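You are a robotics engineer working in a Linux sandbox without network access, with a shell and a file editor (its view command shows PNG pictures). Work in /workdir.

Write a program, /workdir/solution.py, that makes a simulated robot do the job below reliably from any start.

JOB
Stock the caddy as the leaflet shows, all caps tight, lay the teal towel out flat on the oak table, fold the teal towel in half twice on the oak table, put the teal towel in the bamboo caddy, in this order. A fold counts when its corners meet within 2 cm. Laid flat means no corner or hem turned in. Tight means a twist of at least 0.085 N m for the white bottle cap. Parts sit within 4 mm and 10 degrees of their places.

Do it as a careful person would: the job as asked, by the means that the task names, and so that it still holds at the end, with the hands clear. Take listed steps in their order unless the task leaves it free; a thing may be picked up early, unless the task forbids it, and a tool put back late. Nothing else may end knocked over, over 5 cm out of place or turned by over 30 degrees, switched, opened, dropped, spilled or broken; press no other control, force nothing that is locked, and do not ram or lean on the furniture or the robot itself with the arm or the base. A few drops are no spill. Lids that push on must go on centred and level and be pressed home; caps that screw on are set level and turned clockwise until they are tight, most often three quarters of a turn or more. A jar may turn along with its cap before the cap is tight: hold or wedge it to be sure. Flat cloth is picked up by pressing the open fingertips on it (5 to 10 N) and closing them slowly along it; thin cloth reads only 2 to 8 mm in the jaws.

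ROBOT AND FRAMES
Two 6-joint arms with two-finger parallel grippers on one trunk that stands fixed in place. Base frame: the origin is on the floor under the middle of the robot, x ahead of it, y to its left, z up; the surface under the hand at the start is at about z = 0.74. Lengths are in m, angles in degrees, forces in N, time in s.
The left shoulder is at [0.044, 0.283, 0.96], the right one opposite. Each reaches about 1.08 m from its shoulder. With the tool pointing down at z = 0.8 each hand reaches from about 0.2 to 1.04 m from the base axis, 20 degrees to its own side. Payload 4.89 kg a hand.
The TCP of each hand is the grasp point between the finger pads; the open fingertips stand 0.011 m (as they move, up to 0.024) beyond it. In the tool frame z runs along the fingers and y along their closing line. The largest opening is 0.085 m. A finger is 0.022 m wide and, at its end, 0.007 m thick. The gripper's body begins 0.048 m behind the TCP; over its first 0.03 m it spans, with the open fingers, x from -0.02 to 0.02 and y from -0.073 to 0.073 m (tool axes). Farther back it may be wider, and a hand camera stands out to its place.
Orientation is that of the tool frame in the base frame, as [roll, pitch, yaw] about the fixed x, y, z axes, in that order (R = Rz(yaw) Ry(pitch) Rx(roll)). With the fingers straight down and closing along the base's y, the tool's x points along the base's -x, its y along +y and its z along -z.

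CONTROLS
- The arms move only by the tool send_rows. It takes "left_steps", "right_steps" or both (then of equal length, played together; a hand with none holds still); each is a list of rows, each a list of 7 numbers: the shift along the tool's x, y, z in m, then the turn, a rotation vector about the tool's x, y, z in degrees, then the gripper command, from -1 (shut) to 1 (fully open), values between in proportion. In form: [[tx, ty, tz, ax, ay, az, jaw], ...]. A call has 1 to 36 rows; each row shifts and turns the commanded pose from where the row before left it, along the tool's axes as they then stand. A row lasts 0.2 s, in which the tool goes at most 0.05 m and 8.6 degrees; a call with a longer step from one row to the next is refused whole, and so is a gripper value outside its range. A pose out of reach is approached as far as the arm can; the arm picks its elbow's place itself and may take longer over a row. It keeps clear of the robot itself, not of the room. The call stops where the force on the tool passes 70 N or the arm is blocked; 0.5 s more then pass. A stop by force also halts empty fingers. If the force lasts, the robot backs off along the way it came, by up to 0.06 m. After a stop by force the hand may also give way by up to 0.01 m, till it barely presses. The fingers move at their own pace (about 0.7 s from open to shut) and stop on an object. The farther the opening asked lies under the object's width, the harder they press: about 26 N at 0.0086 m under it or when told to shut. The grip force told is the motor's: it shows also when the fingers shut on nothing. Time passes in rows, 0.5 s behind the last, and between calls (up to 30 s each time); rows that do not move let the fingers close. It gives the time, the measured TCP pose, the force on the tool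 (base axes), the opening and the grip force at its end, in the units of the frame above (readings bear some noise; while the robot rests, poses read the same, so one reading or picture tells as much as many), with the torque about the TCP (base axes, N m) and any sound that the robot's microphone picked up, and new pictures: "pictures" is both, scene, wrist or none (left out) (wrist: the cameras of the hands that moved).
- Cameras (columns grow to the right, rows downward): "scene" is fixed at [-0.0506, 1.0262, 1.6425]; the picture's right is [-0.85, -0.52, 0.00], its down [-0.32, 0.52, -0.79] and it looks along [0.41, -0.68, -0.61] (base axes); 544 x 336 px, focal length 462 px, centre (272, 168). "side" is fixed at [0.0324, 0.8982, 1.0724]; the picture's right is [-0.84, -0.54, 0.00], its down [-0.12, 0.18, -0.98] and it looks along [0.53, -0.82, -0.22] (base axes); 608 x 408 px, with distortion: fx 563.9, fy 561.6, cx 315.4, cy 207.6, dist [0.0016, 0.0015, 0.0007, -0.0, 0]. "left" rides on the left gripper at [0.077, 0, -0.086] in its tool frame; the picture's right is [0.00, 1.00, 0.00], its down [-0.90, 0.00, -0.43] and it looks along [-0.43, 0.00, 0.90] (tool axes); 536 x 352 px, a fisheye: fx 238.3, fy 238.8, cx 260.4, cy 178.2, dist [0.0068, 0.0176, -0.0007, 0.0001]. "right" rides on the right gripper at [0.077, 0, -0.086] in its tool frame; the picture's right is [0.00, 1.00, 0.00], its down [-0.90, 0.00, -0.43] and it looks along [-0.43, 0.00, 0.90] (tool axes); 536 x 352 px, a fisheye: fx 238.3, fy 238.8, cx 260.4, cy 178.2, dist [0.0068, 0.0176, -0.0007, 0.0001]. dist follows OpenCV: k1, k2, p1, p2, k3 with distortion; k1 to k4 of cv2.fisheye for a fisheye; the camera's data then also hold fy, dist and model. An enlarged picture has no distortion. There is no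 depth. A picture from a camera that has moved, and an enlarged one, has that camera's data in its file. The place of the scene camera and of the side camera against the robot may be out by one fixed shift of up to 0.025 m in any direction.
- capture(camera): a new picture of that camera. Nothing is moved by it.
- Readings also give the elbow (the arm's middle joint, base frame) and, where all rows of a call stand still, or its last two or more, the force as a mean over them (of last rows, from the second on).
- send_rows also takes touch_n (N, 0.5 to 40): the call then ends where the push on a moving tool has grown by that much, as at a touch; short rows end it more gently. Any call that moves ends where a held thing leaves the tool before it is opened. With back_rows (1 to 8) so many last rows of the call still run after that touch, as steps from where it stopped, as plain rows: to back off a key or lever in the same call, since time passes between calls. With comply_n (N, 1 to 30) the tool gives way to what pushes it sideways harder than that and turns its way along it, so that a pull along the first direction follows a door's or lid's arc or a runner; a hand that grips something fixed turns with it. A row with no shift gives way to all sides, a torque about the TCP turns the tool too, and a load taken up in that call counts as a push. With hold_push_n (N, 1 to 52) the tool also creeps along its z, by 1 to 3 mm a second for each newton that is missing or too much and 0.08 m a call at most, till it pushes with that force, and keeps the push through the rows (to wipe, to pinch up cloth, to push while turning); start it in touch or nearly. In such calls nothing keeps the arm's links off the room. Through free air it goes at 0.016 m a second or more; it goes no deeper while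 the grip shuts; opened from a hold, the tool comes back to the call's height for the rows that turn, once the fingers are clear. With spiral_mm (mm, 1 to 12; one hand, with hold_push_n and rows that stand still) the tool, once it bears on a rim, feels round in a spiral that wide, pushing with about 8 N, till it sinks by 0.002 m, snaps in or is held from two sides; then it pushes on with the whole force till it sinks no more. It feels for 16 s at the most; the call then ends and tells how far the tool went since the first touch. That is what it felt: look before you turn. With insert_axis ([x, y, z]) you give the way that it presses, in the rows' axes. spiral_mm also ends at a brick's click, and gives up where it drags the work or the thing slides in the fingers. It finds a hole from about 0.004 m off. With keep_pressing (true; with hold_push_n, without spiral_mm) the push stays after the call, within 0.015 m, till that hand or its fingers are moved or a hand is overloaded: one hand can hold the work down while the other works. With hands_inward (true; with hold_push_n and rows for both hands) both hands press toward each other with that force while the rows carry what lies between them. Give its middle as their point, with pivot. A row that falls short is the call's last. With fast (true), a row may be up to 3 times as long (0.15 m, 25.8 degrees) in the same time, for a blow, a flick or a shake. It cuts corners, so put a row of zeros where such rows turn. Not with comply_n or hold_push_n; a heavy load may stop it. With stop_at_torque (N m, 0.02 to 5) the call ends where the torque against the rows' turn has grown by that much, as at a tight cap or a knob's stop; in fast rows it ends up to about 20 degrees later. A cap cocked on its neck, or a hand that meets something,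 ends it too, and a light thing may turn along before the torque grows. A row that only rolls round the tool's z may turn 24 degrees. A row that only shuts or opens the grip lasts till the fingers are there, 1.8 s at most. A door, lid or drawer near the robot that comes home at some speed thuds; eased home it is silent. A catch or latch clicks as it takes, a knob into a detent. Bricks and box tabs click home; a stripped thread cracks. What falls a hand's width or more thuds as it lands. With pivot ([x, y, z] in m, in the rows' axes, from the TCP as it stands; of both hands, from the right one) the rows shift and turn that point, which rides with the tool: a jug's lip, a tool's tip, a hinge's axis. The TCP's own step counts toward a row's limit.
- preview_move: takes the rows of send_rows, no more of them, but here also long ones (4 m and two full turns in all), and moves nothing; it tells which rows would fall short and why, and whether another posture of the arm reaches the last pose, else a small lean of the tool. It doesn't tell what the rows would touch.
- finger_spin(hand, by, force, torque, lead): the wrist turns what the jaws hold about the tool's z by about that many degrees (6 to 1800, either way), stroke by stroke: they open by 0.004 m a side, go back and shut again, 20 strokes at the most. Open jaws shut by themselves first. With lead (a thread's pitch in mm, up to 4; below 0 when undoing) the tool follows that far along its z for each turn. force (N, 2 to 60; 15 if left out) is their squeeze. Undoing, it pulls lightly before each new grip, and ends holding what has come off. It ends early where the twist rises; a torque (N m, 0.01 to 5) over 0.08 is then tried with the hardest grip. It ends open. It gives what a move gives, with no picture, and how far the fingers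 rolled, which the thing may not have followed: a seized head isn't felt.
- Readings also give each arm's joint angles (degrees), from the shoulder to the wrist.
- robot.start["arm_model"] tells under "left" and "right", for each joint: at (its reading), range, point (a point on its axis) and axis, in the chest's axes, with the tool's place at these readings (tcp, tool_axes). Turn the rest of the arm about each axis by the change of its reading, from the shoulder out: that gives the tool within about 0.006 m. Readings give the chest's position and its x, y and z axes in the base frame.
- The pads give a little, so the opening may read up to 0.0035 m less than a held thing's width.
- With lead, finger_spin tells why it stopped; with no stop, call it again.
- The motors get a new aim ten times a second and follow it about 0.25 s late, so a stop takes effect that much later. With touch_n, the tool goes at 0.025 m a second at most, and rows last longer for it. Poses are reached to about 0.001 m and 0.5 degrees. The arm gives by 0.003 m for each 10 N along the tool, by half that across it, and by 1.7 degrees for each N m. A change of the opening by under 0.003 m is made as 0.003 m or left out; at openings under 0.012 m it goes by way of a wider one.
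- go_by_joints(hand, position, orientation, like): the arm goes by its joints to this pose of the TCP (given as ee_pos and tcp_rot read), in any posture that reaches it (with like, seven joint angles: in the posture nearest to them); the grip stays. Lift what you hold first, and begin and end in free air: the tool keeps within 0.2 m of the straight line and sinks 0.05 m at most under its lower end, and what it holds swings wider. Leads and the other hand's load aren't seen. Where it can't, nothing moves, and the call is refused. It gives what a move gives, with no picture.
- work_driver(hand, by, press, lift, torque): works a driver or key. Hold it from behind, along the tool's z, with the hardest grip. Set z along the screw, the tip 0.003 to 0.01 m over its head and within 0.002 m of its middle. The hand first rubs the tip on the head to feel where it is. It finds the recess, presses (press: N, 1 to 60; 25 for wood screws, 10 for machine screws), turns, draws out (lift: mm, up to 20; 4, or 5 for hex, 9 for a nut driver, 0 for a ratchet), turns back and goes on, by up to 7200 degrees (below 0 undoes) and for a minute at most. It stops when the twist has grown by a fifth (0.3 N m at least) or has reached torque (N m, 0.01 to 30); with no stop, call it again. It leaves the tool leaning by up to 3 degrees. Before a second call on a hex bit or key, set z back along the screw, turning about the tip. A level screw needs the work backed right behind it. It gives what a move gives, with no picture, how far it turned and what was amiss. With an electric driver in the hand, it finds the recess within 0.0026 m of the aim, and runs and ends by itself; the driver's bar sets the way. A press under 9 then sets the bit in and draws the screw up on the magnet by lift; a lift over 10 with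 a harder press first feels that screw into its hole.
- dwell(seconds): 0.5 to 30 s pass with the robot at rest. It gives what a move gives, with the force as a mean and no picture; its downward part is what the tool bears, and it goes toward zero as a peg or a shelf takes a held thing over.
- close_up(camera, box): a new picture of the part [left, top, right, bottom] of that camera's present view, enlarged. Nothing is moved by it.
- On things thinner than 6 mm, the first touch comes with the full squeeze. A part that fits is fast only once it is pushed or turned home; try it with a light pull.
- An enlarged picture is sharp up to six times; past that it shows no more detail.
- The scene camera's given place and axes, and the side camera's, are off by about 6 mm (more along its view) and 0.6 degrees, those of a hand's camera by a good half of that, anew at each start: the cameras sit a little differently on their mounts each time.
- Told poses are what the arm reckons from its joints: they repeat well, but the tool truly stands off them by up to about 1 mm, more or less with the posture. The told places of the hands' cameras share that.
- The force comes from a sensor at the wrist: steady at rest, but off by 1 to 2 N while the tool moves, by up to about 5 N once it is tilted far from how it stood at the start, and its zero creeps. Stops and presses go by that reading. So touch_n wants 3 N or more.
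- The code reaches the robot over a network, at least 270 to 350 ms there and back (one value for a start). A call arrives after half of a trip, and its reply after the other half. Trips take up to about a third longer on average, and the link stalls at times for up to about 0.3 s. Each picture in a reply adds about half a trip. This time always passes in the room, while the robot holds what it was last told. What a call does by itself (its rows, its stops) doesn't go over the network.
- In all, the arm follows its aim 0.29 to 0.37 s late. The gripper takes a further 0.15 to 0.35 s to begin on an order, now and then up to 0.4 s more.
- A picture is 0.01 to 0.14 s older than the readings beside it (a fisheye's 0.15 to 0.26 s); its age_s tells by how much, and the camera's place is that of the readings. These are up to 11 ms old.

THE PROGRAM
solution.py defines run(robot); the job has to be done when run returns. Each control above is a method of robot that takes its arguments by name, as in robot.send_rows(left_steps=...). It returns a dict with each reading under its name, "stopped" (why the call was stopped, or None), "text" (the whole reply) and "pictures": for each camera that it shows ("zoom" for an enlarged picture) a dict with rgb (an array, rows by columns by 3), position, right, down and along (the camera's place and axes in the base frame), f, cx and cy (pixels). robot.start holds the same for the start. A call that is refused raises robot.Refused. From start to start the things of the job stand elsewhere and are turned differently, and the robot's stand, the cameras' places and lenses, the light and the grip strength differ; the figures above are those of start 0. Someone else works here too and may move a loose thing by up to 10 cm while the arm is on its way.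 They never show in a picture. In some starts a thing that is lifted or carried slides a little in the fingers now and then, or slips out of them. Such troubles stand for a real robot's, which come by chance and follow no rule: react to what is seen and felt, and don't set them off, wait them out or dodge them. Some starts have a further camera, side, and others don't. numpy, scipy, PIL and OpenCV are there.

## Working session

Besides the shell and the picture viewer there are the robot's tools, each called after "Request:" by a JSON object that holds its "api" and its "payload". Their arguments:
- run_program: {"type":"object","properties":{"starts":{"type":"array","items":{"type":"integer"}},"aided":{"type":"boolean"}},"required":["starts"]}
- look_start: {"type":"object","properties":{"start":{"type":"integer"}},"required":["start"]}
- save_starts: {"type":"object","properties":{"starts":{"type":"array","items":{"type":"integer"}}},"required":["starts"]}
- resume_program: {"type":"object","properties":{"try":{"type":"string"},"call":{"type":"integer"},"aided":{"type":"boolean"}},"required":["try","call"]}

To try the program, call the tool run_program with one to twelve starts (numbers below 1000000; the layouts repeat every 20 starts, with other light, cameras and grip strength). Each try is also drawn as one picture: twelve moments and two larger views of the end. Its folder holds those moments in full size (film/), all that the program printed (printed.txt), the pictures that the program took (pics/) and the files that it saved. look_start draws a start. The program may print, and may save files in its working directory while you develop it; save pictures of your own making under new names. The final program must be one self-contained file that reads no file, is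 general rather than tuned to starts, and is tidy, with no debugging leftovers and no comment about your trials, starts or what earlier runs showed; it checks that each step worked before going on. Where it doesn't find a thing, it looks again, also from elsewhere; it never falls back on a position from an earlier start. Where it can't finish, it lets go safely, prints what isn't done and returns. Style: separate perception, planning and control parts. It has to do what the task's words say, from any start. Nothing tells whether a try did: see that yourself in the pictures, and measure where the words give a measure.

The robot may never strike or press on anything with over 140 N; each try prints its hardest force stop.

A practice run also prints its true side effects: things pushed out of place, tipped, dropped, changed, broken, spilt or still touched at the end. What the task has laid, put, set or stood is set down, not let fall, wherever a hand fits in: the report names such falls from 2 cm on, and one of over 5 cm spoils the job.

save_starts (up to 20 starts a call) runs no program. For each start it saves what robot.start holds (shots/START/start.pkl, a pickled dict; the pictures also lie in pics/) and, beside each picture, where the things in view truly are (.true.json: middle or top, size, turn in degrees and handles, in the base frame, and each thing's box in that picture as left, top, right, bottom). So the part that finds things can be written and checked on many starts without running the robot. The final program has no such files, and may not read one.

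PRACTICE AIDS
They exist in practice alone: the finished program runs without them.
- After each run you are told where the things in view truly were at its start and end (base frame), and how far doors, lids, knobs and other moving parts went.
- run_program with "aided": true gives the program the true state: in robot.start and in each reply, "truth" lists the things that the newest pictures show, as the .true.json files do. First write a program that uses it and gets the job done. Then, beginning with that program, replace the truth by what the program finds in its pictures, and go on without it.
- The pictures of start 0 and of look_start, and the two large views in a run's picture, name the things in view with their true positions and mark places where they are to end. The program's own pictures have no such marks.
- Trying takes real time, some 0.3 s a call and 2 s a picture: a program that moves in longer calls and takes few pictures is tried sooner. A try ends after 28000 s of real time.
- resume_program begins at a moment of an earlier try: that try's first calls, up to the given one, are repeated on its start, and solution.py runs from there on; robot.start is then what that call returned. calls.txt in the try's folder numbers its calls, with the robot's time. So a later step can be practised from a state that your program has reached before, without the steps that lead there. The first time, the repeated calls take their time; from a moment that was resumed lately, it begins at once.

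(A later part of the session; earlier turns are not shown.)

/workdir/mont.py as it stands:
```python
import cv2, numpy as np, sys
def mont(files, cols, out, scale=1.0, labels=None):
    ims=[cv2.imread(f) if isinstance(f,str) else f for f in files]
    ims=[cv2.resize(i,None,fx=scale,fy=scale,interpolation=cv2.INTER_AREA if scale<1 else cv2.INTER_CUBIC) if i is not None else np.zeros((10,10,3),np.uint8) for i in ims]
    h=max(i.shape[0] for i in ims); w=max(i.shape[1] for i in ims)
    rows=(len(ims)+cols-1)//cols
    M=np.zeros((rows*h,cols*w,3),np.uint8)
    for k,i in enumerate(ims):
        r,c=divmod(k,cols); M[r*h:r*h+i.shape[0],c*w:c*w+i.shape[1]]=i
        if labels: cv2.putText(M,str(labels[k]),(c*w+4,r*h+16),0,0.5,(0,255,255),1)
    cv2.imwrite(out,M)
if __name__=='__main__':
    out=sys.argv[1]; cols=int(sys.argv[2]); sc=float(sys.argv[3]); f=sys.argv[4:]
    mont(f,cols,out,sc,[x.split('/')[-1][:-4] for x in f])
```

Request:
{"api": "run_program", "payload": {"starts": [208,209,210,211,212,213,214,215,216,217,218,219]}}

```text
start 208: the program ran to its end; ended at 534 s after 239 calls; force stops 0; side effects: none; picture: runs/064_start208/film.png
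truly, at the start (base frame, m): micellar water bottle middle [0.635, 0.337, 0.791], turned 43.0 degrees; cotton pad jar middle [0.716, 0.217, 0.773], turned -112.0 degrees; face brush middle [0.567, 0.354, 0.787], turned 61.0 degrees; white bottle cap middle [0.673, 0.088, 0.749], turned 155.0 degrees; bamboo jar lid middle [0.491, 0.371, 0.747], turned -48.0 degrees; brush cover middle [0.411, 0.281, 0.753], turned 94.0 degrees; teal towel middle [0.562, -0.438, 0.76], its own corners [[0.58, -0.358, 0.747], [0.605, -0.484, 0.743], [0.552, -0.584, 0.775], [0.467, -0.343, 0.743]], 40% lying open; oak table top [0.638, -0.02, 0.74], turned -90.0 degrees; bamboo caddy top [0.438, 0.125, 0.75], turned -90.0 degrees; bamboo caddy middle [0.478, 0.125, 0.756], turned -90.0 degrees; purple colour pan middle [0.523, 0.495, 0.745], turned -90.0 degrees; dust cover middle [0.603, 0.495, 0.745], turned -90.0 degrees; orange colour pan middle [0.443, 0.495, 0.745], turned -90.0 degrees; dust cover middle [0.368, 0.495, 0.745], turned -90.0 degrees; pink colour pan middle [0.523, 0.57, 0.745], turned -90.0 degrees; dust cover middle [0.603, 0.57, 0.745], turned -90.0 degrees
truly, at the end (base frame, m): micellar water bottle middle [0.582, 0.19, 0.801], turned -70.0 degrees; cotton pad jar middle [0.584, 0.125, 0.783], turned -22.0 degrees; face brush middle [0.583, 0.055, 0.797], turned 62.0 degrees; white bottle cap middle [0.582, 0.19, 0.849], turned -33.0 degrees; bamboo jar lid middle [0.584, 0.125, 0.815], turned 43.0 degrees; brush cover middle [0.583, 0.055, 0.839], turned 35.0 degrees; teal towel middle [0.436, 0.127, 0.762], its own corners [[0.369, 0.198, 0.753], [0.366, 0.196, 0.771], [0.369, 0.204, 0.764], [0.372, 0.204, 0.758]], 26% lying open; oak table top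 [0.638, -0.02, 0.74], turned -90.0 degrees; bamboo caddy top [0.438, 0.125, 0.75], turned -90.0 degrees; orange colour pan middle [0.443, 0.495, 0.745], turned -90.0 degrees; purple colour pan middle [0.523, 0.495, 0.745], turned -90.0 degrees; dust cover middle [0.368, 0.495, 0.745], turned -90.0 degrees; red colour pan middle [0.443, 0.57, 0.745], turned -90.0 degrees; pink colour pan middle [0.523, 0.57, 0.745], turned -90.0 degrees; dust cover middle [0.603, 0.495, 0.745], turned -90.0 degrees; dust cover middle [0.368, 0.57, 0.745], turned -90.0 degrees
done

start 209: the program ran to its end; ended at 617 s after 261 calls; force stops 0; side effects: none; picture: runs/064_start209/film.png
truly, at the start (base frame, m): micellar water bottle middle [0.326, 0.535, 0.791], turned 147.0 degrees; cotton pad jar middle [0.565, 0.067, 0.773], turned 163.0 degrees; face brush middle [0.491, 0.446, 0.787], turned 22.0 degrees; white bottle cap middle [0.411, 0.519, 0.749], turned 2.0 degrees; bamboo jar lid middle [0.531, 0.554, 0.747], turned 61.0 degrees; brush cover middle [0.615, 0.331, 0.753], turned -70.0 degrees; teal towel middle [0.531, -0.326, 0.76], its own corners [[0.543, -0.241, 0.743], [0.578, -0.367, 0.742], [0.569, -0.405, 0.782], [0.444, -0.23, 0.743]], 34% lying open; oak table top [0.588, 0.13, 0.74], turned -90.0 degrees; bamboo caddy top [0.388, 0.275, 0.75], turned -90.0 degrees; bamboo caddy middle [0.428, 0.275, 0.756], turned -90.0 degrees; leaflet middle [0.82, 0.349, 0.873], turned -90.0 degrees; purple colour pan middle [0.473, 0.645, 0.745], turned -90.0 degrees; dust cover middle [0.553, 0.645, 0.745], turned -90.0 degrees; orange colour pan middle [0.393, 0.645, 0.745], turned -90.0 degrees; dust cover middle [0.318, 0.645, 0.745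], turned -90.0 degrees; pink colour pan middle [0.473, 0.72, 0.745], turned -90.0 degrees
truly, at the end (base frame, m): micellar water bottle middle [0.533, 0.34, 0.801], turned -163.0 degrees; cotton pad jar middle [0.534, 0.275, 0.783], turned 73.0 degrees; face brush middle [0.534, 0.205, 0.797], turned 21.0 degrees; white bottle cap middle [0.533, 0.34, 0.849], turned 149.0 degrees; bamboo jar lid middle [0.534, 0.275, 0.815], turned 135.0 degrees; brush cover middle [0.534, 0.205, 0.839], turned -108.0 degrees; teal towel middle [0.385, 0.279, 0.762], its own corners [[0.318, 0.346, 0.753], [0.315, 0.348, 0.771], [0.317, 0.357, 0.765], [0.324, 0.356, 0.759]], 26% lying open; oak table top [0.588, 0.13, 0.74], turned -90.0 degrees; bamboo caddy top [0.388, 0.275, 0.75], turned -90.0 degrees; hair claw middle [0.468, -0.53, 0.792], turned -20.0 degrees; cream pot middle [0.358, -0.54, 0.785], turned -90.0 degrees; folded blue shorts middle [0.419, -0.595, 0.764], turned -89.0 degrees; folded purple shorts middle [0.411, -0.598, 0.748], turned -91.0 degrees; bamboo caddy middle [0.428, 0.275, 0.756], turned -90.0 degrees; yellow dish middle [0.623, -0.52, 0.751], turned -90.0 degrees; purple colour pan middle [0.473, 0.645, 0.745], turned -90.0 degrees
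done

start 210: the program ran to its end; ended at 591 s after 253 calls; force stops 0; side effects: none; picture: runs/064_start210/film.png
truly, at the start (base frame, m): micellar water bottle middle [0.477, 0.394, 0.791], turned -102.0 degrees; cotton pad jar middle [0.715, -0.067, 0.773], turned -40.0 degrees; face brush middle [0.787, 0.24, 0.787], turned 161.0 degrees; white bottle cap middle [0.631, 0.264, 0.749], turned 10.0 degrees; bamboo jar lid middle [0.547, 0.319, 0.747], turned -6.0 degrees; brush cover middle [0.766, 0.176, 0.753], turned -117.0 degrees; teal towel middle [0.674, -0.472, 0.761], its own corners [[0.691, -0.409, 0.743], [0.708, -0.527, 0.743], [0.641, -0.582, 0.796], [0.631, -0.37, 0.743]], 35% lying open; oak table top [0.738, -0.02, 0.74], turned -90.0 degrees; bamboo caddy top [0.538, 0.125, 0.75], turned -90.0 degrees; purple colour pan middle [0.623, 0.495, 0.745], turned -90.0 degrees; orange colour pan middle [0.543, 0.495, 0.745], turned -90.0 degrees; dust cover middle [0.703, 0.495, 0.745], turned -90.0 degrees; bamboo caddy middle [0.578, 0.125, 0.756], turned -90.0 degrees; dust cover middle [0.468, 0.495, 0.745], turned -90.0 degrees; pink colour pan middle [0.623, 0.57, 0.745], turned -90.0 degrees; red colour pan middle [0.543, 0.57, 0.745], turned -90.0 degrees
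truly, at the end (base frame, m): micellar water bottle middle [0.685, 0.192, 0.801], turned -49.0 degrees; cotton pad jar middle [0.683, 0.126, 0.783], turned -130.0 degrees; face brush middle [0.683, 0.055, 0.797], turned 161.0 degrees; white bottle cap middle [0.685, 0.192, 0.849], turned -118.0 degrees; bamboo jar lid middle [0.683, 0.126, 0.815], turned -97.0 degrees; brush cover middle [0.683, 0.055, 0.839], turned -155.0 degrees; teal towel middle [0.538, 0.13, 0.762], its own corners [[0.469, 0.193, 0.772], [0.469, 0.209, 0.767], [0.469, 0.206, 0.76], [0.476, 0.2, 0.754]], 27% lying open; oak table top [0.738, -0.02, 0.74], turned -90.0 degrees; bamboo caddy top [0.538, 0.125, 0.75], turned -90.0 degrees; dust cover middle [0.468, 0.495, 0.745], turned -90.0 degrees; orange colour pan middle [0.543, 0.495, 0.745], turned -90.0 degrees; dust cover middle [0.468, 0.57, 0.745], turned -90.0 degrees; red colour pan middle [0.543, 0.57, 0.745], turned -90.0 degrees; purple colour pan middle [0.623, 0.495, 0.745], turned -90.0 degrees; cream pot middle [0.508, -0.69, 0.785], turned -90.0 degrees; pink colour pan middle [0.623, 0.57, 0.745], turned -90.0 degrees
done

start 211: the program ran to its end; ended at 512 s after 224 calls; force stops 0; side effects: none; picture: runs/064_start211/film.png
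truly, at the start (base frame, m): micellar water bottle middle [0.474, 0.37, 0.791], turned 86.0 degrees; cotton pad jar middle [0.372, 0.32, 0.773], turned -80.0 degrees; face brush middle [0.755, 0.228, 0.787], turned 85.0 degrees; white bottle cap middle [0.563, 0.289, 0.749], turned 32.0 degrees; bamboo jar lid middle [0.717, 0.29, 0.747], turned -88.0 degrees; brush cover middle [0.752, -0.005, 0.753], turned 151.0 degrees; teal towel middle [0.632, -0.411, 0.758], its own corners [[0.645, -0.332, 0.743], [0.68, -0.452, 0.742], [0.623, -0.578, 0.744], [0.536, -0.317, 0.743]], 41% lying open; oak table top [0.688, -0.02, 0.74], turned -90.0 degrees; bamboo caddy top [0.488, 0.125, 0.75], turned -90.0 degrees; bamboo caddy middle [0.528, 0.125, 0.756], turned -90.0 degrees; purple colour pan middle [0.573, 0.495, 0.745], turned -90.0 degrees; orange colour pan middle [0.493, 0.495, 0.745], turned -90.0 degrees; dust cover middle [0.653, 0.495, 0.745], turned -90.0 degrees; dust cover middle [0.418, 0.495, 0.745], turned -90.0 degrees
truly, at the end (base frame, m): micellar water bottle middle [0.635, 0.191, 0.801], turned -89.0 degrees; cotton pad jar middle [0.634, 0.124, 0.783], turned 9.0 degrees; face brush middle [0.634, 0.055, 0.797], turned 84.0 degrees; white bottle cap middle [0.635, 0.191, 0.849], turned 127.0 degrees; bamboo jar lid middle [0.634, 0.124, 0.815], turned 12.0 degrees; brush cover middle [0.634, 0.055, 0.839], turned 151.0 degrees; teal towel middle [0.483, 0.128, 0.762], its own corners [[0.419, 0.196, 0.753], [0.411, 0.19, 0.77], [0.414, 0.206, 0.764], [0.416, 0.205, 0.759]], 27% lying open; oak table top [0.688, -0.02, 0.74], turned -90.0 degrees; bamboo caddy top [0.488, 0.125, 0.75], turned -90.0 degrees; orange colour pan middle [0.493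, 0.495, 0.745], turned -90.0 degrees; dust cover middle [0.418, 0.495, 0.745], turned -90.0 degrees; purple colour pan middle [0.573, 0.495, 0.745], turned -90.0 degrees; red colour pan middle [0.493, 0.57, 0.745], turned -90.0 degrees; dust cover middle [0.418, 0.57, 0.745], turned -90.0 degrees; cream pot middle [0.458, -0.69, 0.785], turned -90.0 degrees; pink colour pan middle [0.573, 0.57, 0.745], turned -90.0 degrees
done

start 212: the program ran to its end; ended at 553 s after 246 calls; force stops 0; side effects: none; picture: runs/064_start212/film.png
truly, at the start (base frame, m): micellar water bottle middle [0.43, 0.517, 0.791], turned 133.0 degrees; cotton pad jar middle [0.286, 0.494, 0.773], turned 103.0 degrees; face brush middle [0.353, 0.486, 0.787], turned -170.0 degrees; white bottle cap middle [0.605, 0.467, 0.749], turned -53.0 degrees; bamboo jar lid middle [0.601, 0.276, 0.747], turned 114.0 degrees; brush cover middle [0.508, 0.451, 0.753], turned -149.0 degrees; teal towel middle [0.49, -0.3, 0.758], its own corners [[0.51, -0.215, 0.743], [0.539, -0.342, 0.742], [0.477, -0.433, 0.785], [0.399, -0.198, 0.743]], 40% lying open; oak table top [0.538, 0.13, 0.74], turned -90.0 degrees; bamboo caddy top [0.338, 0.275, 0.75], turned -90.0 degrees; leaflet middle [0.767, 0.247, 0.873], turned -87.0 degrees; bamboo caddy middle [0.378, 0.275, 0.756], turned -90.0 degrees; dust cover middle [0.503, 0.645, 0.745], turned -90.0 degrees; purple colour pan middle [0.423, 0.645, 0.745], turned -90.0 degrees; dust cover middle [0.503, 0.72, 0.745], turned -90.0 degrees; orange colour pan middle [0.343, 0.645, 0.745], turned -90.0 degrees
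truly, at the end (base frame, m): micellar water bottle middle [0.482, 0.34, 0.801], turned 26.0 degrees; cotton pad jar middle [0.483, 0.275, 0.783], turned 179.0 degrees; face brush middle [0.484, 0.205, 0.797], turned -170.0 degrees; white bottle cap middle [0.482, 0.34, 0.849], turned 109.0 degrees; bamboo jar lid middle [0.483, 0.275, 0.815], turned -13.0 degrees; brush cover middle [0.484, 0.205, 0.839], turned -147.0 degrees; teal towel middle [0.334, 0.278, 0.763], its own corners [[0.268, 0.344, 0.753], [0.259, 0.337, 0.772], [0.252, 0.338, 0.765], [0.263, 0.349, 0.76]], 26% lying open; oak table top [0.538, 0.13, 0.74], turned -90.0 degrees; bamboo caddy top [0.338, 0.275, 0.75], turned -90.0 degrees; hair claw middle [0.418, -0.53, 0.792], turned -20.0 degrees; cream pot middle [0.308, -0.54, 0.785], turned -90.0 degrees; folded blue shorts middle [0.369, -0.595, 0.764], turned -89.0 degrees; bamboo caddy middle [0.378, 0.275, 0.756], turned -90.0 degrees; yellow dish middle [0.573, -0.52, 0.751], turned -90.0 degrees; folded purple shorts middle [0.361, -0.598, 0.748], turned -91.0 degrees; purple colour pan middle [0.423, 0.645, 0.745], turned -90.0 degrees
done

start 213: the program ran to its end; ended at 707 s after 303 calls; force stops 0; side effects: none; picture: runs/064_start213/film.png
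truly, at the start (base frame, m): micellar water bottle middle [0.375, 0.412, 0.791], turned -90.0 degrees; cotton pad jar middle [0.524, 0.446, 0.773], turned -149.0 degrees; face brush middle [0.66, 0.207, 0.787], turned -68.0 degrees; white bottle cap middle [0.715, 0.348, 0.749], turned -73.0 degrees; bamboo jar lid middle [0.685, 0.417, 0.747], turned 91.0 degrees; brush cover middle [0.727, 0.283, 0.753], turned 7.0 degrees; teal towel middle [0.599, -0.371, 0.759], its own corners [[0.597, -0.296, 0.743], [0.652, -0.407, 0.742], [0.651, -0.484, 0.782], [0.472, -0.309, 0.744]], 37% lying open; oak table top [0.638, 0.08, 0.74], turned -90.0 degrees; bamboo caddy top [0.438, 0.225, 0.75], turned -90.0 degrees; bamboo caddy middle [0.478, 0.225, 0.756], turned -90.0 degrees; leaflet middle [0.86, 0.273, 0.873], turned -91.0 degrees
truly, at the end (base frame, m): micellar water bottle middle [0.585, 0.267, 0.801], turned -14.0 degrees; cotton pad jar middle [0.579, 0.202, 0.783], turned -37.0 degrees; face brush middle [0.577, 0.133, 0.797], turned -66.0 degrees; white bottle cap middle [0.585, 0.267, 0.849], turned 87.0 degrees; bamboo jar lid middle [0.579, 0.202, 0.815], turned -169.0 degrees; brush cover middle [0.577, 0.133, 0.839], turned -3.0 degrees; teal towel middle [0.434, 0.21, 0.762], its own corners [[0.372, 0.286, 0.753], [0.367, 0.282, 0.771], [0.373, 0.292, 0.765], [0.375, 0.289, 0.759]], 26% lying open; oak table top [0.638, 0.08, 0.74], turned -90.0 degrees; bamboo caddy top [0.435, 0.21, 0.75], turned -93.0 degrees; hair claw middle [0.518, -0.58, 0.792], turned -20.0 degrees; cream pot middle [0.408, -0.59, 0.785], turned -90.0 degrees; folded blue shorts middle [0.469, -0.645, 0.764], turned -89.0 degrees; folded purple shorts middle [0.461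, -0.648, 0.748], turned -91.0 degrees; orange colour pan middle [0.443, 0.595, 0.745], turned -90.0 degrees; purple colour pan middle [0.523, 0.595, 0.745], turned -90.0 degrees; dust cover middle [0.368, 0.595, 0.745], turned -90.0 degrees
setback: the jar did not go into its pocket
setback: the jar was not found
done

start 214: the program ran to its end; ended at 523 s after 238 calls; force stops 0; side effects: none; picture: runs/064_start214/film.png
truly, at the start (base frame, m): micellar water bottle middle [0.379, 0.349, 0.791], turned 95.0 degrees; cotton pad jar middle [0.282, 0.269, 0.773], turned 152.0 degrees; face brush middle [0.611, 0.207, 0.787], turned -147.0 degrees; white bottle cap middle [0.292, 0.395, 0.749], turned 94.0 degrees; bamboo jar lid middle [0.508, 0.289, 0.747], turned 109.0 degrees; brush cover middle [0.609, 0.079, 0.753], turned -39.0 degrees; teal towel middle [0.465, -0.381, 0.759], its own corners [[0.485, -0.31, 0.743], [0.504, -0.431, 0.743], [0.42, -0.526, 0.744], [0.418, -0.266, 0.743]], 38% lying open; oak table top [0.538, -0.02, 0.74], turned -90.0 degrees; bamboo caddy top [0.431, 0.007, 0.75], turned 16.0 degrees; leaflet middle [0.767, 0.12, 0.873], turned -90.0 degrees; bamboo caddy middle [0.42, 0.046, 0.756], turned 16.0 degrees; dust cover middle [0.503, 0.495, 0.745], turned -90.0 degrees; purple colour pan middle [0.423, 0.495, 0.745], turned -90.0 degrees
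truly, at the end (base frame, m): micellar water bottle middle [0.329, 0.128, 0.801], turned 20.0 degrees; cotton pad jar middle [0.391, 0.146, 0.783], turned 168.0 degrees; face brush middle [0.46, 0.165, 0.797], turned -131.0 degrees; white bottle cap middle [0.329, 0.128, 0.849], turned -130.0 degrees; bamboo jar lid middle [0.391, 0.146, 0.815], turned 121.0 degrees; brush cover middle [0.46, 0.165, 0.839], turned -21.0 degrees; teal towel middle [0.432, 0.004, 0.762], its own corners [[0.383, -0.082, 0.753], [0.384, -0.077, 0.774], [0.374, -0.081, 0.764], [0.377, -0.081, 0.759]], 26% lying open; oak table top [0.538, -0.02, 0.74], turned -90.0 degrees; bamboo caddy top [0.431, 0.007, 0.75], turned 16.0 degrees; purple colour pan middle [0.423, 0.495, 0.745], turned -90.0 degrees; dust cover middle [0.503, 0.495, 0.745], turned -90.0 degrees; orange colour pan middle [0.343, 0.495, 0.745], turned -90.0 degrees; pink colour pan middle [0.423, 0.57, 0.745], turned -90.0 degrees; dust cover middle [0.503, 0.57, 0.745], turned -90.0 degrees; hair claw middle [0.418, -0.68, 0.792], turned -20.0 degrees; red colour pan middle [0.343, 0.57, 0.745], turned -90.0 degrees
done

start 215: the program ran to its end; ended at 524 s after 228 calls; force stops 0; side effects: none; picture: runs/064_start215/film.png
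truly, at the start (base frame, m): micellar water bottle middle [0.344, 0.355, 0.791], turned 87.0 degrees; cotton pad jar middle [0.586, 0.43, 0.773], turned 80.0 degrees; face brush middle [0.656, 0.234, 0.787], turned 137.0 degrees; white bottle cap middle [0.465, 0.397, 0.749], turned 44.0 degrees; bamboo jar lid middle [0.653, 0.322, 0.747], turned 17.0 degrees; brush cover middle [0.582, 0.327, 0.753], turned -1.0 degrees; teal towel middle [0.551, -0.411, 0.761], its own corners [[0.591, -0.33, 0.743], [0.6, -0.451, 0.743], [0.568, -0.542, 0.792], [0.451, -0.325, 0.743]], 36% lying open; oak table top [0.588, 0.03, 0.74], turned -90.0 degrees; bamboo caddy top [0.388, 0.175, 0.75], turned -90.0 degrees; bamboo caddy middle [0.428, 0.175, 0.756], turned -90.0 degrees; leaflet middle [0.811, 0.18, 0.873], turned -92.0 degrees; purple colour pan middle [0.473, 0.545, 0.745], turned -90.0 degrees; dust cover middle [0.553, 0.545, 0.745], turned -90.0 degrees; orange colour pan middle [0.393, 0.545, 0.745], turned -90.0 degrees
truly, at the end (base frame, m): micellar water bottle middle [0.532, 0.241, 0.801], turned -11.0 degrees; cotton pad jar middle [0.534, 0.175, 0.783], turned 170.0 degrees; face brush middle [0.534, 0.105, 0.797], turned 137.0 degrees; white bottle cap middle [0.532, 0.241, 0.849], turned -144.0 degrees; bamboo jar lid middle [0.534, 0.175, 0.815], turned -73.0 degrees; brush cover middle [0.534, 0.105, 0.839], turned -24.0 degrees; teal towel middle [0.385, 0.18, 0.762], its own corners [[0.324, 0.254, 0.753], [0.316, 0.247, 0.771], [0.32, 0.26, 0.764], [0.32, 0.258, 0.759]], 26% lying open; oak table top [0.588, 0.03, 0.74], turned -90.0 degrees; bamboo caddy top [0.388, 0.175, 0.75], turned -90.0 degrees; hair claw middle [0.468, -0.63,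 0.792], turned -20.0 degrees; purple colour pan middle [0.473, 0.545, 0.745], turned -90.0 degrees; orange colour pan middle [0.393, 0.545, 0.745], turned -90.0 degrees; cream pot middle [0.358, -0.64, 0.785], turned -90.0 degrees; dust cover middle [0.553, 0.545, 0.745], turned -90.0 degrees; dust cover middle [0.318, 0.545, 0.745], turned -90.0 degrees; pink colour pan middle [0.473, 0.62, 0.745], turned -90.0 degrees
done

start 216: the program ran to its end; ended at 555 s after 246 calls; force stops 0; side effects: none; picture: runs/064_start216/film.png
truly, at the start (base frame, m): micellar water bottle middle [0.365, 0.393, 0.791], turned -43.0 degrees; cotton pad jar middle [0.574, 0.368, 0.773], turned 98.0 degrees; face brush middle [0.553, 0.283, 0.787], turned -174.0 degrees; white bottle cap middle [0.444, 0.284, 0.749], turned 5.0 degrees; bamboo jar lid middle [0.628, 0.152, 0.747], turned 105.0 degrees; brush cover middle [0.468, 0.335, 0.753], turned -158.0 degrees; teal towel middle [0.568, -0.451, 0.758], its own corners [[0.582, -0.362, 0.743], [0.615, -0.49, 0.742], [0.572, -0.587, 0.782], [0.477, -0.356, 0.743]], 39% lying open; oak table top [0.588, -0.02, 0.74], turned -90.0 degrees; bamboo caddy top [0.388, 0.125, 0.75], turned -90.0 degrees; bamboo caddy middle [0.428, 0.125, 0.756], turned -90.0 degrees; dust cover middle [0.553, 0.495, 0.745], turned -90.0 degrees; purple colour pan middle [0.473, 0.495, 0.745], turned -90.0 degrees; leaflet middle [0.811, 0.065, 0.873], turned -92.0 degrees; orange colour pan middle [0.393, 0.495, 0.745], turned -90.0 degrees; dust cover middle [0.553, 0.57, 0.745], turned -90.0 degrees; pink colour pan middle [0.473, 0.57, 0.745], turned -90.0 degrees
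truly, at the end (base frame, m): micellar water bottle middle [0.533, 0.192, 0.801], turned 9.0 degrees; cotton pad jar middle [0.534, 0.124, 0.783], turned 8.0 degrees; face brush middle [0.534, 0.056, 0.797], turned -170.0 degrees; white bottle cap middle [0.533, 0.192, 0.849], turned -155.0 degrees; bamboo jar lid middle [0.534, 0.124, 0.815], turned 179.0 degrees; brush cover middle [0.534, 0.056, 0.839], turned 173.0 degrees; teal towel middle [0.386, 0.128, 0.762], its own corners [[0.324, 0.195, 0.753], [0.314, 0.193, 0.77], [0.314, 0.206, 0.764], [0.323, 0.208, 0.759]], 27% lying open; oak table top [0.588, -0.02, 0.74], turned -90.0 degrees; bamboo caddy top [0.388, 0.125, 0.75], turned -90.0 degrees; purple colour pan middle [0.473, 0.495, 0.745], turned -90.0 degrees; orange colour pan middle [0.393, 0.495, 0.745], turned -90.0 degrees; dust cover middle [0.553, 0.495, 0.745], turned -90.0 degrees; pink colour pan middle [0.473, 0.57, 0.745], turned -90.0 degrees; dust cover middle [0.318, 0.495, 0.745], turned -90.0 degrees; red colour pan middle [0.393, 0.57, 0.745], turned -90.0 degrees; hair claw middle [0.468, -0.68, 0.792], turned -20.0 degrees
done

start 217: the program ran to its end; ended at 554 s after 249 calls; force stops 0; side effects: none; picture: runs/064_start217/film.png
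truly, at the start (base frame, m): micellar water bottle middle [0.257, 0.282, 0.791], turned 112.0 degrees; cotton pad jar middle [0.365, 0.334, 0.773], turned 167.0 degrees; face brush middle [0.621, 0.024, 0.787], turned -167.0 degrees; white bottle cap middle [0.614, 0.223, 0.749], turned 100.0 degrees; bamboo jar lid middle [0.606, 0.364, 0.747], turned 9.0 degrees; brush cover middle [0.612, 0.087, 0.753], turned -84.0 degrees; teal towel middle [0.463, -0.459, 0.759], its own corners [[0.498, -0.397, 0.743], [0.487, -0.521, 0.742], [0.44, -0.585, 0.776], [0.422, -0.372, 0.743]], 38% lying open; oak table top [0.538, -0.02, 0.74], turned -90.0 degrees; bamboo caddy top [0.433, 0.007, 0.75], turned 8.0 degrees; leaflet middle [0.767, 0.12, 0.873], turned -90.0 degrees; bamboo caddy middle [0.427, 0.047, 0.756], turned 8.0 degrees; dust cover middle [0.503, 0.495, 0.745], turned -90.0 degrees; purple colour pan middle [0.423, 0.495, 0.745], turned -90.0 degrees; dust cover middle [0.503, 0.57, 0.745], turned -90.0 degrees; orange colour pan middle [0.343, 0.495, 0.745], turned -90.0 degrees; hair claw middle [0.418, -0.68, 0.792], turned -20.0 degrees
truly, at the end (base frame, m): micellar water bottle middle [0.348, 0.14, 0.801], turned 130.0 degrees; cotton pad jar middle [0.412, 0.151, 0.783], turned 177.0 degrees; face brush middle [0.482, 0.161, 0.797], turned -159.0 degrees; white bottle cap middle [0.348, 0.14, 0.849], turned -102.0 degrees; bamboo jar lid middle [0.412, 0.151, 0.815], turned 20.0 degrees; brush cover middle [0.482, 0.161, 0.839], turned -63.0 degrees; teal towel middle [0.434, 0.004, 0.762], its own corners [[0.375, -0.076, 0.753], [0.372, -0.072, 0.771], [0.372, -0.071, 0.764], [0.372, -0.072, 0.758]], 26% lying open; oak table top [0.538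, -0.02, 0.74], turned -90.0 degrees; bamboo caddy top [0.433, 0.007, 0.75], turned 8.0 degrees; purple colour pan middle [0.423, 0.495, 0.745], turned -90.0 degrees; dust cover middle [0.503, 0.495, 0.745], turned -90.0 degrees; orange colour pan middle [0.343, 0.495, 0.745], turned -90.0 degrees; pink colour pan middle [0.423, 0.57, 0.745], turned -90.0 degrees; dust cover middle [0.503, 0.57, 0.745], turned -90.0 degrees; hair claw middle [0.418, -0.68, 0.792], turned -20.0 degrees; red colour pan middle [0.343, 0.57, 0.745], turned -90.0 degrees
done

start 218: the program ran to its end; ended at 862 s after 352 calls; force stops 0; side effects: none; picture: runs/064_start218/film.png
truly, at the start (base frame, m): micellar water bottle middle [0.407, 0.377, 0.791], turned -91.0 degrees; cotton pad jar middle [0.54, 0.512, 0.773], turned -172.0 degrees; face brush middle [0.66, 0.055, 0.787], turned 75.0 degrees; white bottle cap middle [0.328, 0.431, 0.749], turned 76.0 degrees; bamboo jar lid middle [0.534, 0.404, 0.747], turned -107.0 degrees; brush cover middle [0.661, 0.369, 0.753], turned -18.0 degrees; teal towel middle [0.627, -0.331, 0.759], its own corners [[0.651, -0.245, 0.743], [0.668, -0.375, 0.743], [0.604, -0.476, 0.776], [0.591, -0.246, 0.743]], 36% lying open; oak table top [0.638, 0.08, 0.74], turned -90.0 degrees; bamboo caddy top [0.438, 0.225, 0.75], turned -90.0 degrees; bamboo caddy middle [0.478, 0.225, 0.756], turned -90.0 degrees; leaflet middle [0.864, 0.228, 0.873], turned -90.0 degrees; dust cover middle [0.603, 0.595, 0.745], turned -90.0 degrees; purple colour pan middle [0.523, 0.595, 0.745], turned -90.0 degrees; orange colour pan middle [0.443, 0.595, 0.745], turned -90.0 degrees
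truly, at the end (base frame, m): micellar water bottle middle [0.585, 0.29, 0.801], turned -30.0 degrees; cotton pad jar middle [0.584, 0.225, 0.783], turned 113.0 degrees; face brush middle [0.583, 0.155, 0.797], turned 76.0 degrees; white bottle cap middle [0.585, 0.29, 0.849], turned -127.0 degrees; bamboo jar lid middle [0.584, 0.225, 0.815], turned -17.0 degrees; brush cover middle [0.583, 0.155, 0.839], turned -18.0 degrees; teal towel middle [0.442, 0.227, 0.762], its own corners [[0.373, 0.301, 0.768], [0.373, 0.299, 0.759], [0.374, 0.297, 0.753], [0.37, 0.287, 0.771]], 25% lying open; oak table top [0.638, 0.08, 0.74], turned -90.0 degrees; bamboo caddy top [0.438, 0.225, 0.75], turned -90.0 degrees; hair claw middle [0.518, -0.58, 0.792], turned -20.0 degrees; cream pot middle [0.408, -0.59, 0.785], turned -90.0 degrees; folded blue shorts middle [0.469, -0.645, 0.764], turned -89.0 degrees; folded purple shorts middle [0.461, -0.648, 0.748], turned -91.0 degrees; orange colour pan middle [0.443, 0.595, 0.745], turned -90.0 degrees; purple colour pan middle [0.523, 0.595, 0.745], turned -90.0 degrees; bamboo caddy middle [0.478, 0.225, 0.756], turned -90.0 degrees
setback: the corners of the second fold lie too far apart
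setback: the corners of the second fold lie too far apart
setback: the corners of the second fold lie too far apart
done

start 219: the program ran to its end; ended at 495 s after 233 calls; force stops 0; side effects: none; picture: runs/064_start219/film.png
truly, at the start (base frame, m): micellar water bottle middle [0.303, 0.336, 0.791], turned 69.0 degrees; cotton pad jar middle [0.597, 0.365, 0.773], turned 28.0 degrees; face brush middle [0.663, 0.206, 0.787], turned -130.0 degrees; white bottle cap middle [0.346, 0.413, 0.749], turned -25.0 degrees; bamboo jar lid middle [0.473, 0.365, 0.747], turned 118.0 degrees; brush cover middle [0.657, 0.269, 0.753], turned -37.0 degrees; teal towel middle [0.551, -0.383, 0.76], its own corners [[0.572, -0.296, 0.743], [0.595, -0.427, 0.742], [0.55, -0.436, 0.779], [0.476, -0.276, 0.743]], 35% lying open; oak table top [0.588, 0.08, 0.74], turned -90.0 degrees; bamboo caddy top [0.501, 0.099, 0.75], turned 10.0 degrees; bamboo caddy middle [0.494, 0.138, 0.756], turned 10.0 degrees; leaflet middle [0.817, 0.22, 0.873], turned -90.0 degrees; dust cover middle [0.553, 0.595, 0.745], turned -90.0 degrees; purple colour pan middle [0.473, 0.595, 0.745], turned -90.0 degrees; yellow dish middle [0.623, -0.57, 0.751], turned -90.0 degrees
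truly, at the end (base frame, m): micellar water bottle middle [0.413, 0.23, 0.801], turned 81.0 degrees; cotton pad jar middle [0.476, 0.24, 0.783], turned 16.0 degrees; face brush middle [0.545, 0.253, 0.797], turned -120.0 degrees; white bottle cap middle [0.413, 0.23, 0.849], turned 141.0 degrees; bamboo jar lid middle [0.476, 0.24, 0.815], turned 128.0 degrees; brush cover middle [0.545, 0.253, 0.839], turned 4.0 degrees; teal towel middle [0.497, 0.099, 0.762], its own corners [[0.431, 0.031, 0.753], [0.444, 0.018, 0.77], [0.431, 0.017, 0.764], [0.432, 0.024, 0.759]], 26% lying open; oak table top [0.588, 0.08, 0.74], turned -90.0 degrees; bamboo caddy top [0.501, 0.098, 0.75], turned 10.0 degrees; hair claw middle [0.468, -0.58, 0.792], turned -20.0 degrees; cream pot middle [0.358, -0.59, 0.785], turned -90.0 degrees; folded blue shorts middle [0.419, -0.645, 0.764], turned -89.0 degrees; folded purple shorts middle [0.411, -0.648, 0.748], turned -91.0 degrees; purple colour pan middle [0.473, 0.595, 0.745], turned -90.0 degrees; orange colour pan middle [0.393, 0.595, 0.745], turned -90.0 degrees; yellow dish middle [0.623, -0.57, 0.751], turned -90.0 degrees
done
```

```bash
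cd /workdir; ls runs/064_start213 runs/064_start213/film | tr '\n' ' '; sed -n 36,110p runs/064_start213/calls.txt | cut -c1-190
```

```text
runs/064_start213: calls.txt film film.png pics printed.txt solution.py  runs/064_start213/film: 00_0s.png 01_25s.png 02_67s.png 03_93s.png 04_141s.png 05_179s.png 06_246s.png 07_304s.png 08_381s.png 09_478s.png 10_592s.png 11_707s.png 36 83.6 s send_rows
37 85.5 s send_rows
38 85.8 s capture
39 86.4 s preview_move
40 89.9 s send_rows
41 90.3 s capture
42 92.5 s send_rows
43 92.9 s capture
44 96.1 s send_rows
45 98.6 s send_rows
46 102.7 s send_rows
47 103.1 s capture
48 110.2 s send_rows
49 110.6 s capture
50 112.2 s send_rows
51 114.1 s send_rows
52 129.8 s send_rows
53 134.7 s send_rows
54 135.0 s capture
55 141.1 s send_rows
56 143.2 s send_rows
57 145.0 s send_rows
58 146.2 s send_rows
59 146.6 s preview_move
60 149.0 s send_rows
61 149.4 s capture
62 152.6 s send_rows
63 152.9 s capture
64 156.1 s send_rows
65 156.5 s capture
66 159.3 s send_rows
67 159.6 s capture
68 162.9 s send_rows
69 163.2 s capture
70 168.1 s send_rows
71 168.4 s capture
72 172.0 s send_rows
73 172.3 s capture
74 175.0 s send_rows
75 175.3 s capture
76 178.7 s send_rows
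77 179.1 s capture
78 182.8 s send_rows
79 185.4 s send_rows
80 185.8 s capture
81 189.1 s send_rows
82 189.4 s capture
83 192.2 s send_rows
84 192.6 s capture
85 195.8 s send_rows
86 196.1 s capture
87 202.2 s preview_move
88 207.1 s send_rows
89 207.5 s capture
90 208.0 s preview_move
91 211.9 s send_rows
92 212.2 s capture
93 212.7 s preview_move
94 216.8 s send_rows
95 217.1 s capture
96 217.6 s preview_move
97 221.5 s send_rows
98 221.8 s capture
99 224.6 s preview_move
100 231.2 s send_rows
101 237.6 s send_rows
102 240.0 s send_rows
103 240.4 s preview_move
104 245.7 s send_rows
105 248.3 s send_rows
106 250.0 s send_rows
107 252.1 s send_rows
108 252.5 s preview_move
109 258.9 s send_rows
110 259.3 s capture
```

View /workdir/runs/064_start213/film.png

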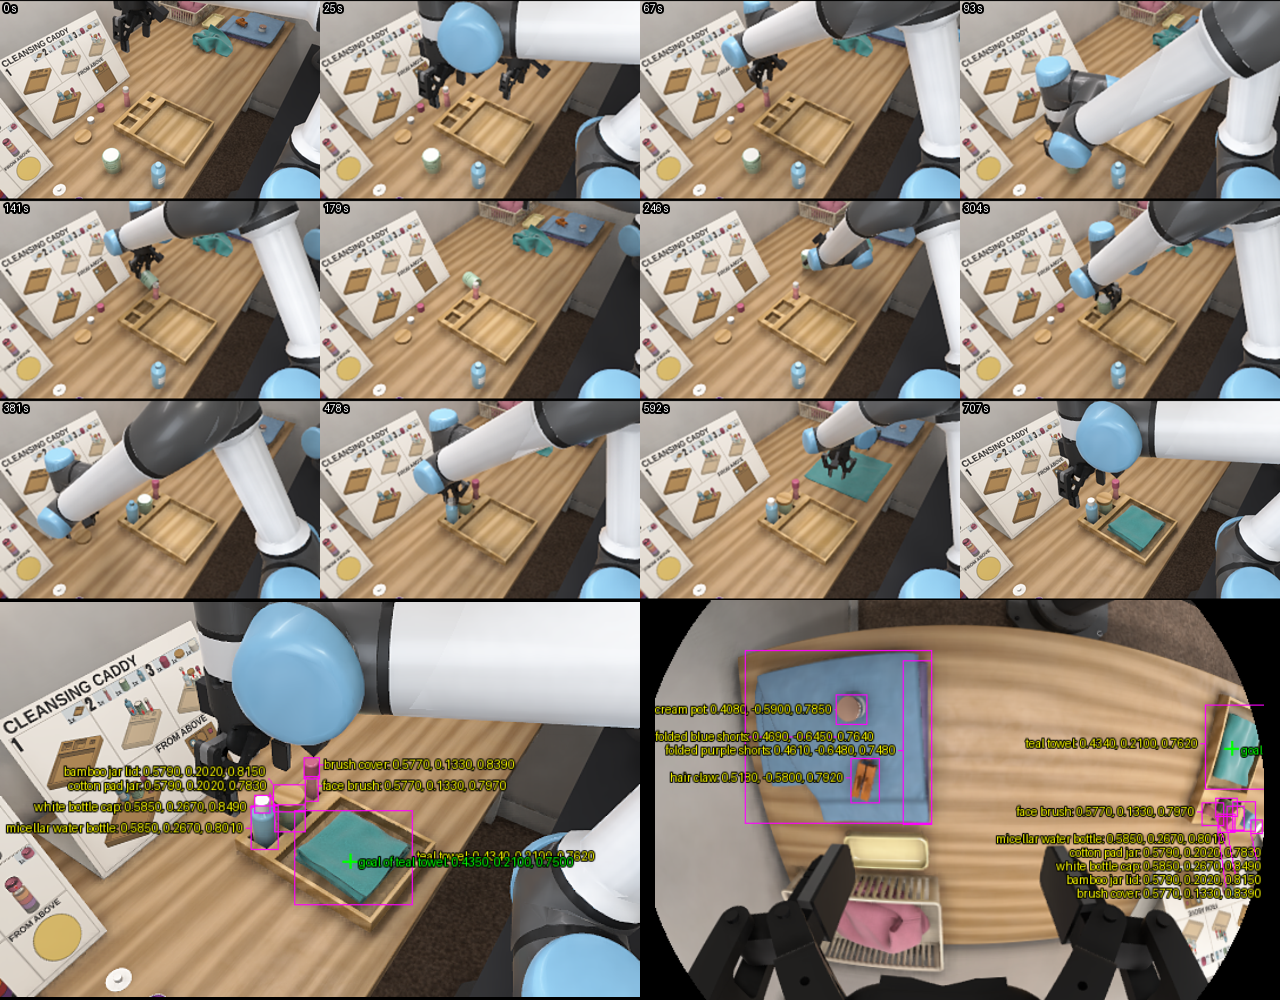

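```bash
cd /workdir; d=runs/064_start213; ls $d/pics | grep png | sed -n 15,26p | tr '\n' ' '; python3 mont.py v/a.png 3 0.85 $(ls $d/pics/*left.png | awk -F/ '{n=$NF+0; if (n>=41 && n<=54) print}') $d/film/04_141s.png
```

```text
025_left.png 028_left.png 030_left.png 034_left.png 037_left.png 042_left.png 049_left.png 052_left.png 055_left.png 060_left.png 063_left.png 069_left.png 
```

View /workdir/v/a.png

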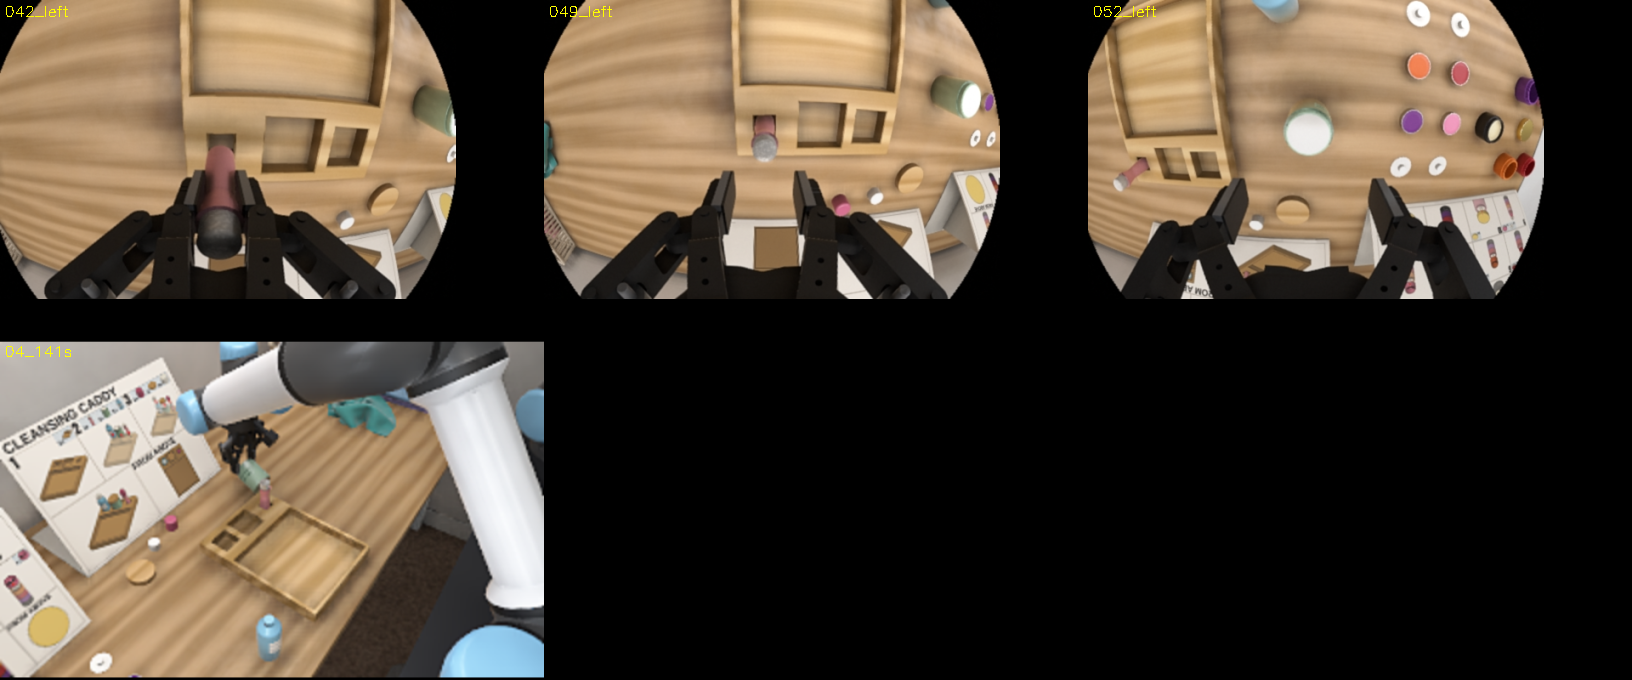

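```bash
cd /workdir; d=runs/064_start213/pics; python3 mont.py v/a.png 2 1 $d/055_left.png $d/060_left.png $d/063_left.png $d/069_left.png; sed -n '/^def slide_in_jaws/,/^def [a-z_]*(/p' solution.py | head -30
```

```text
def slide_in_jaws(view, part, foot):
    """How far the held part has slid down from this place; 0 unless that fits the picture clearly better."""
    slides, sideways = np.arange(-0.003, 0.015, 0.0005), np.linspace(-0.003, 0.003, 13)
    points, normals = seen_edges(view, part, foot, ())
    shifts = np.outer(sideways, view.tool_rot[:, 0])
    support = np.array([edge_support(view, points, normals, shifts - vec(0, 0, slide)).max() for slide in slides])
    return slides[support.argmax()] if support.max() > 1.1 * support[slides < 0.0035].max() else 0.0


def face_response(view, part, grid, foot_z):
```

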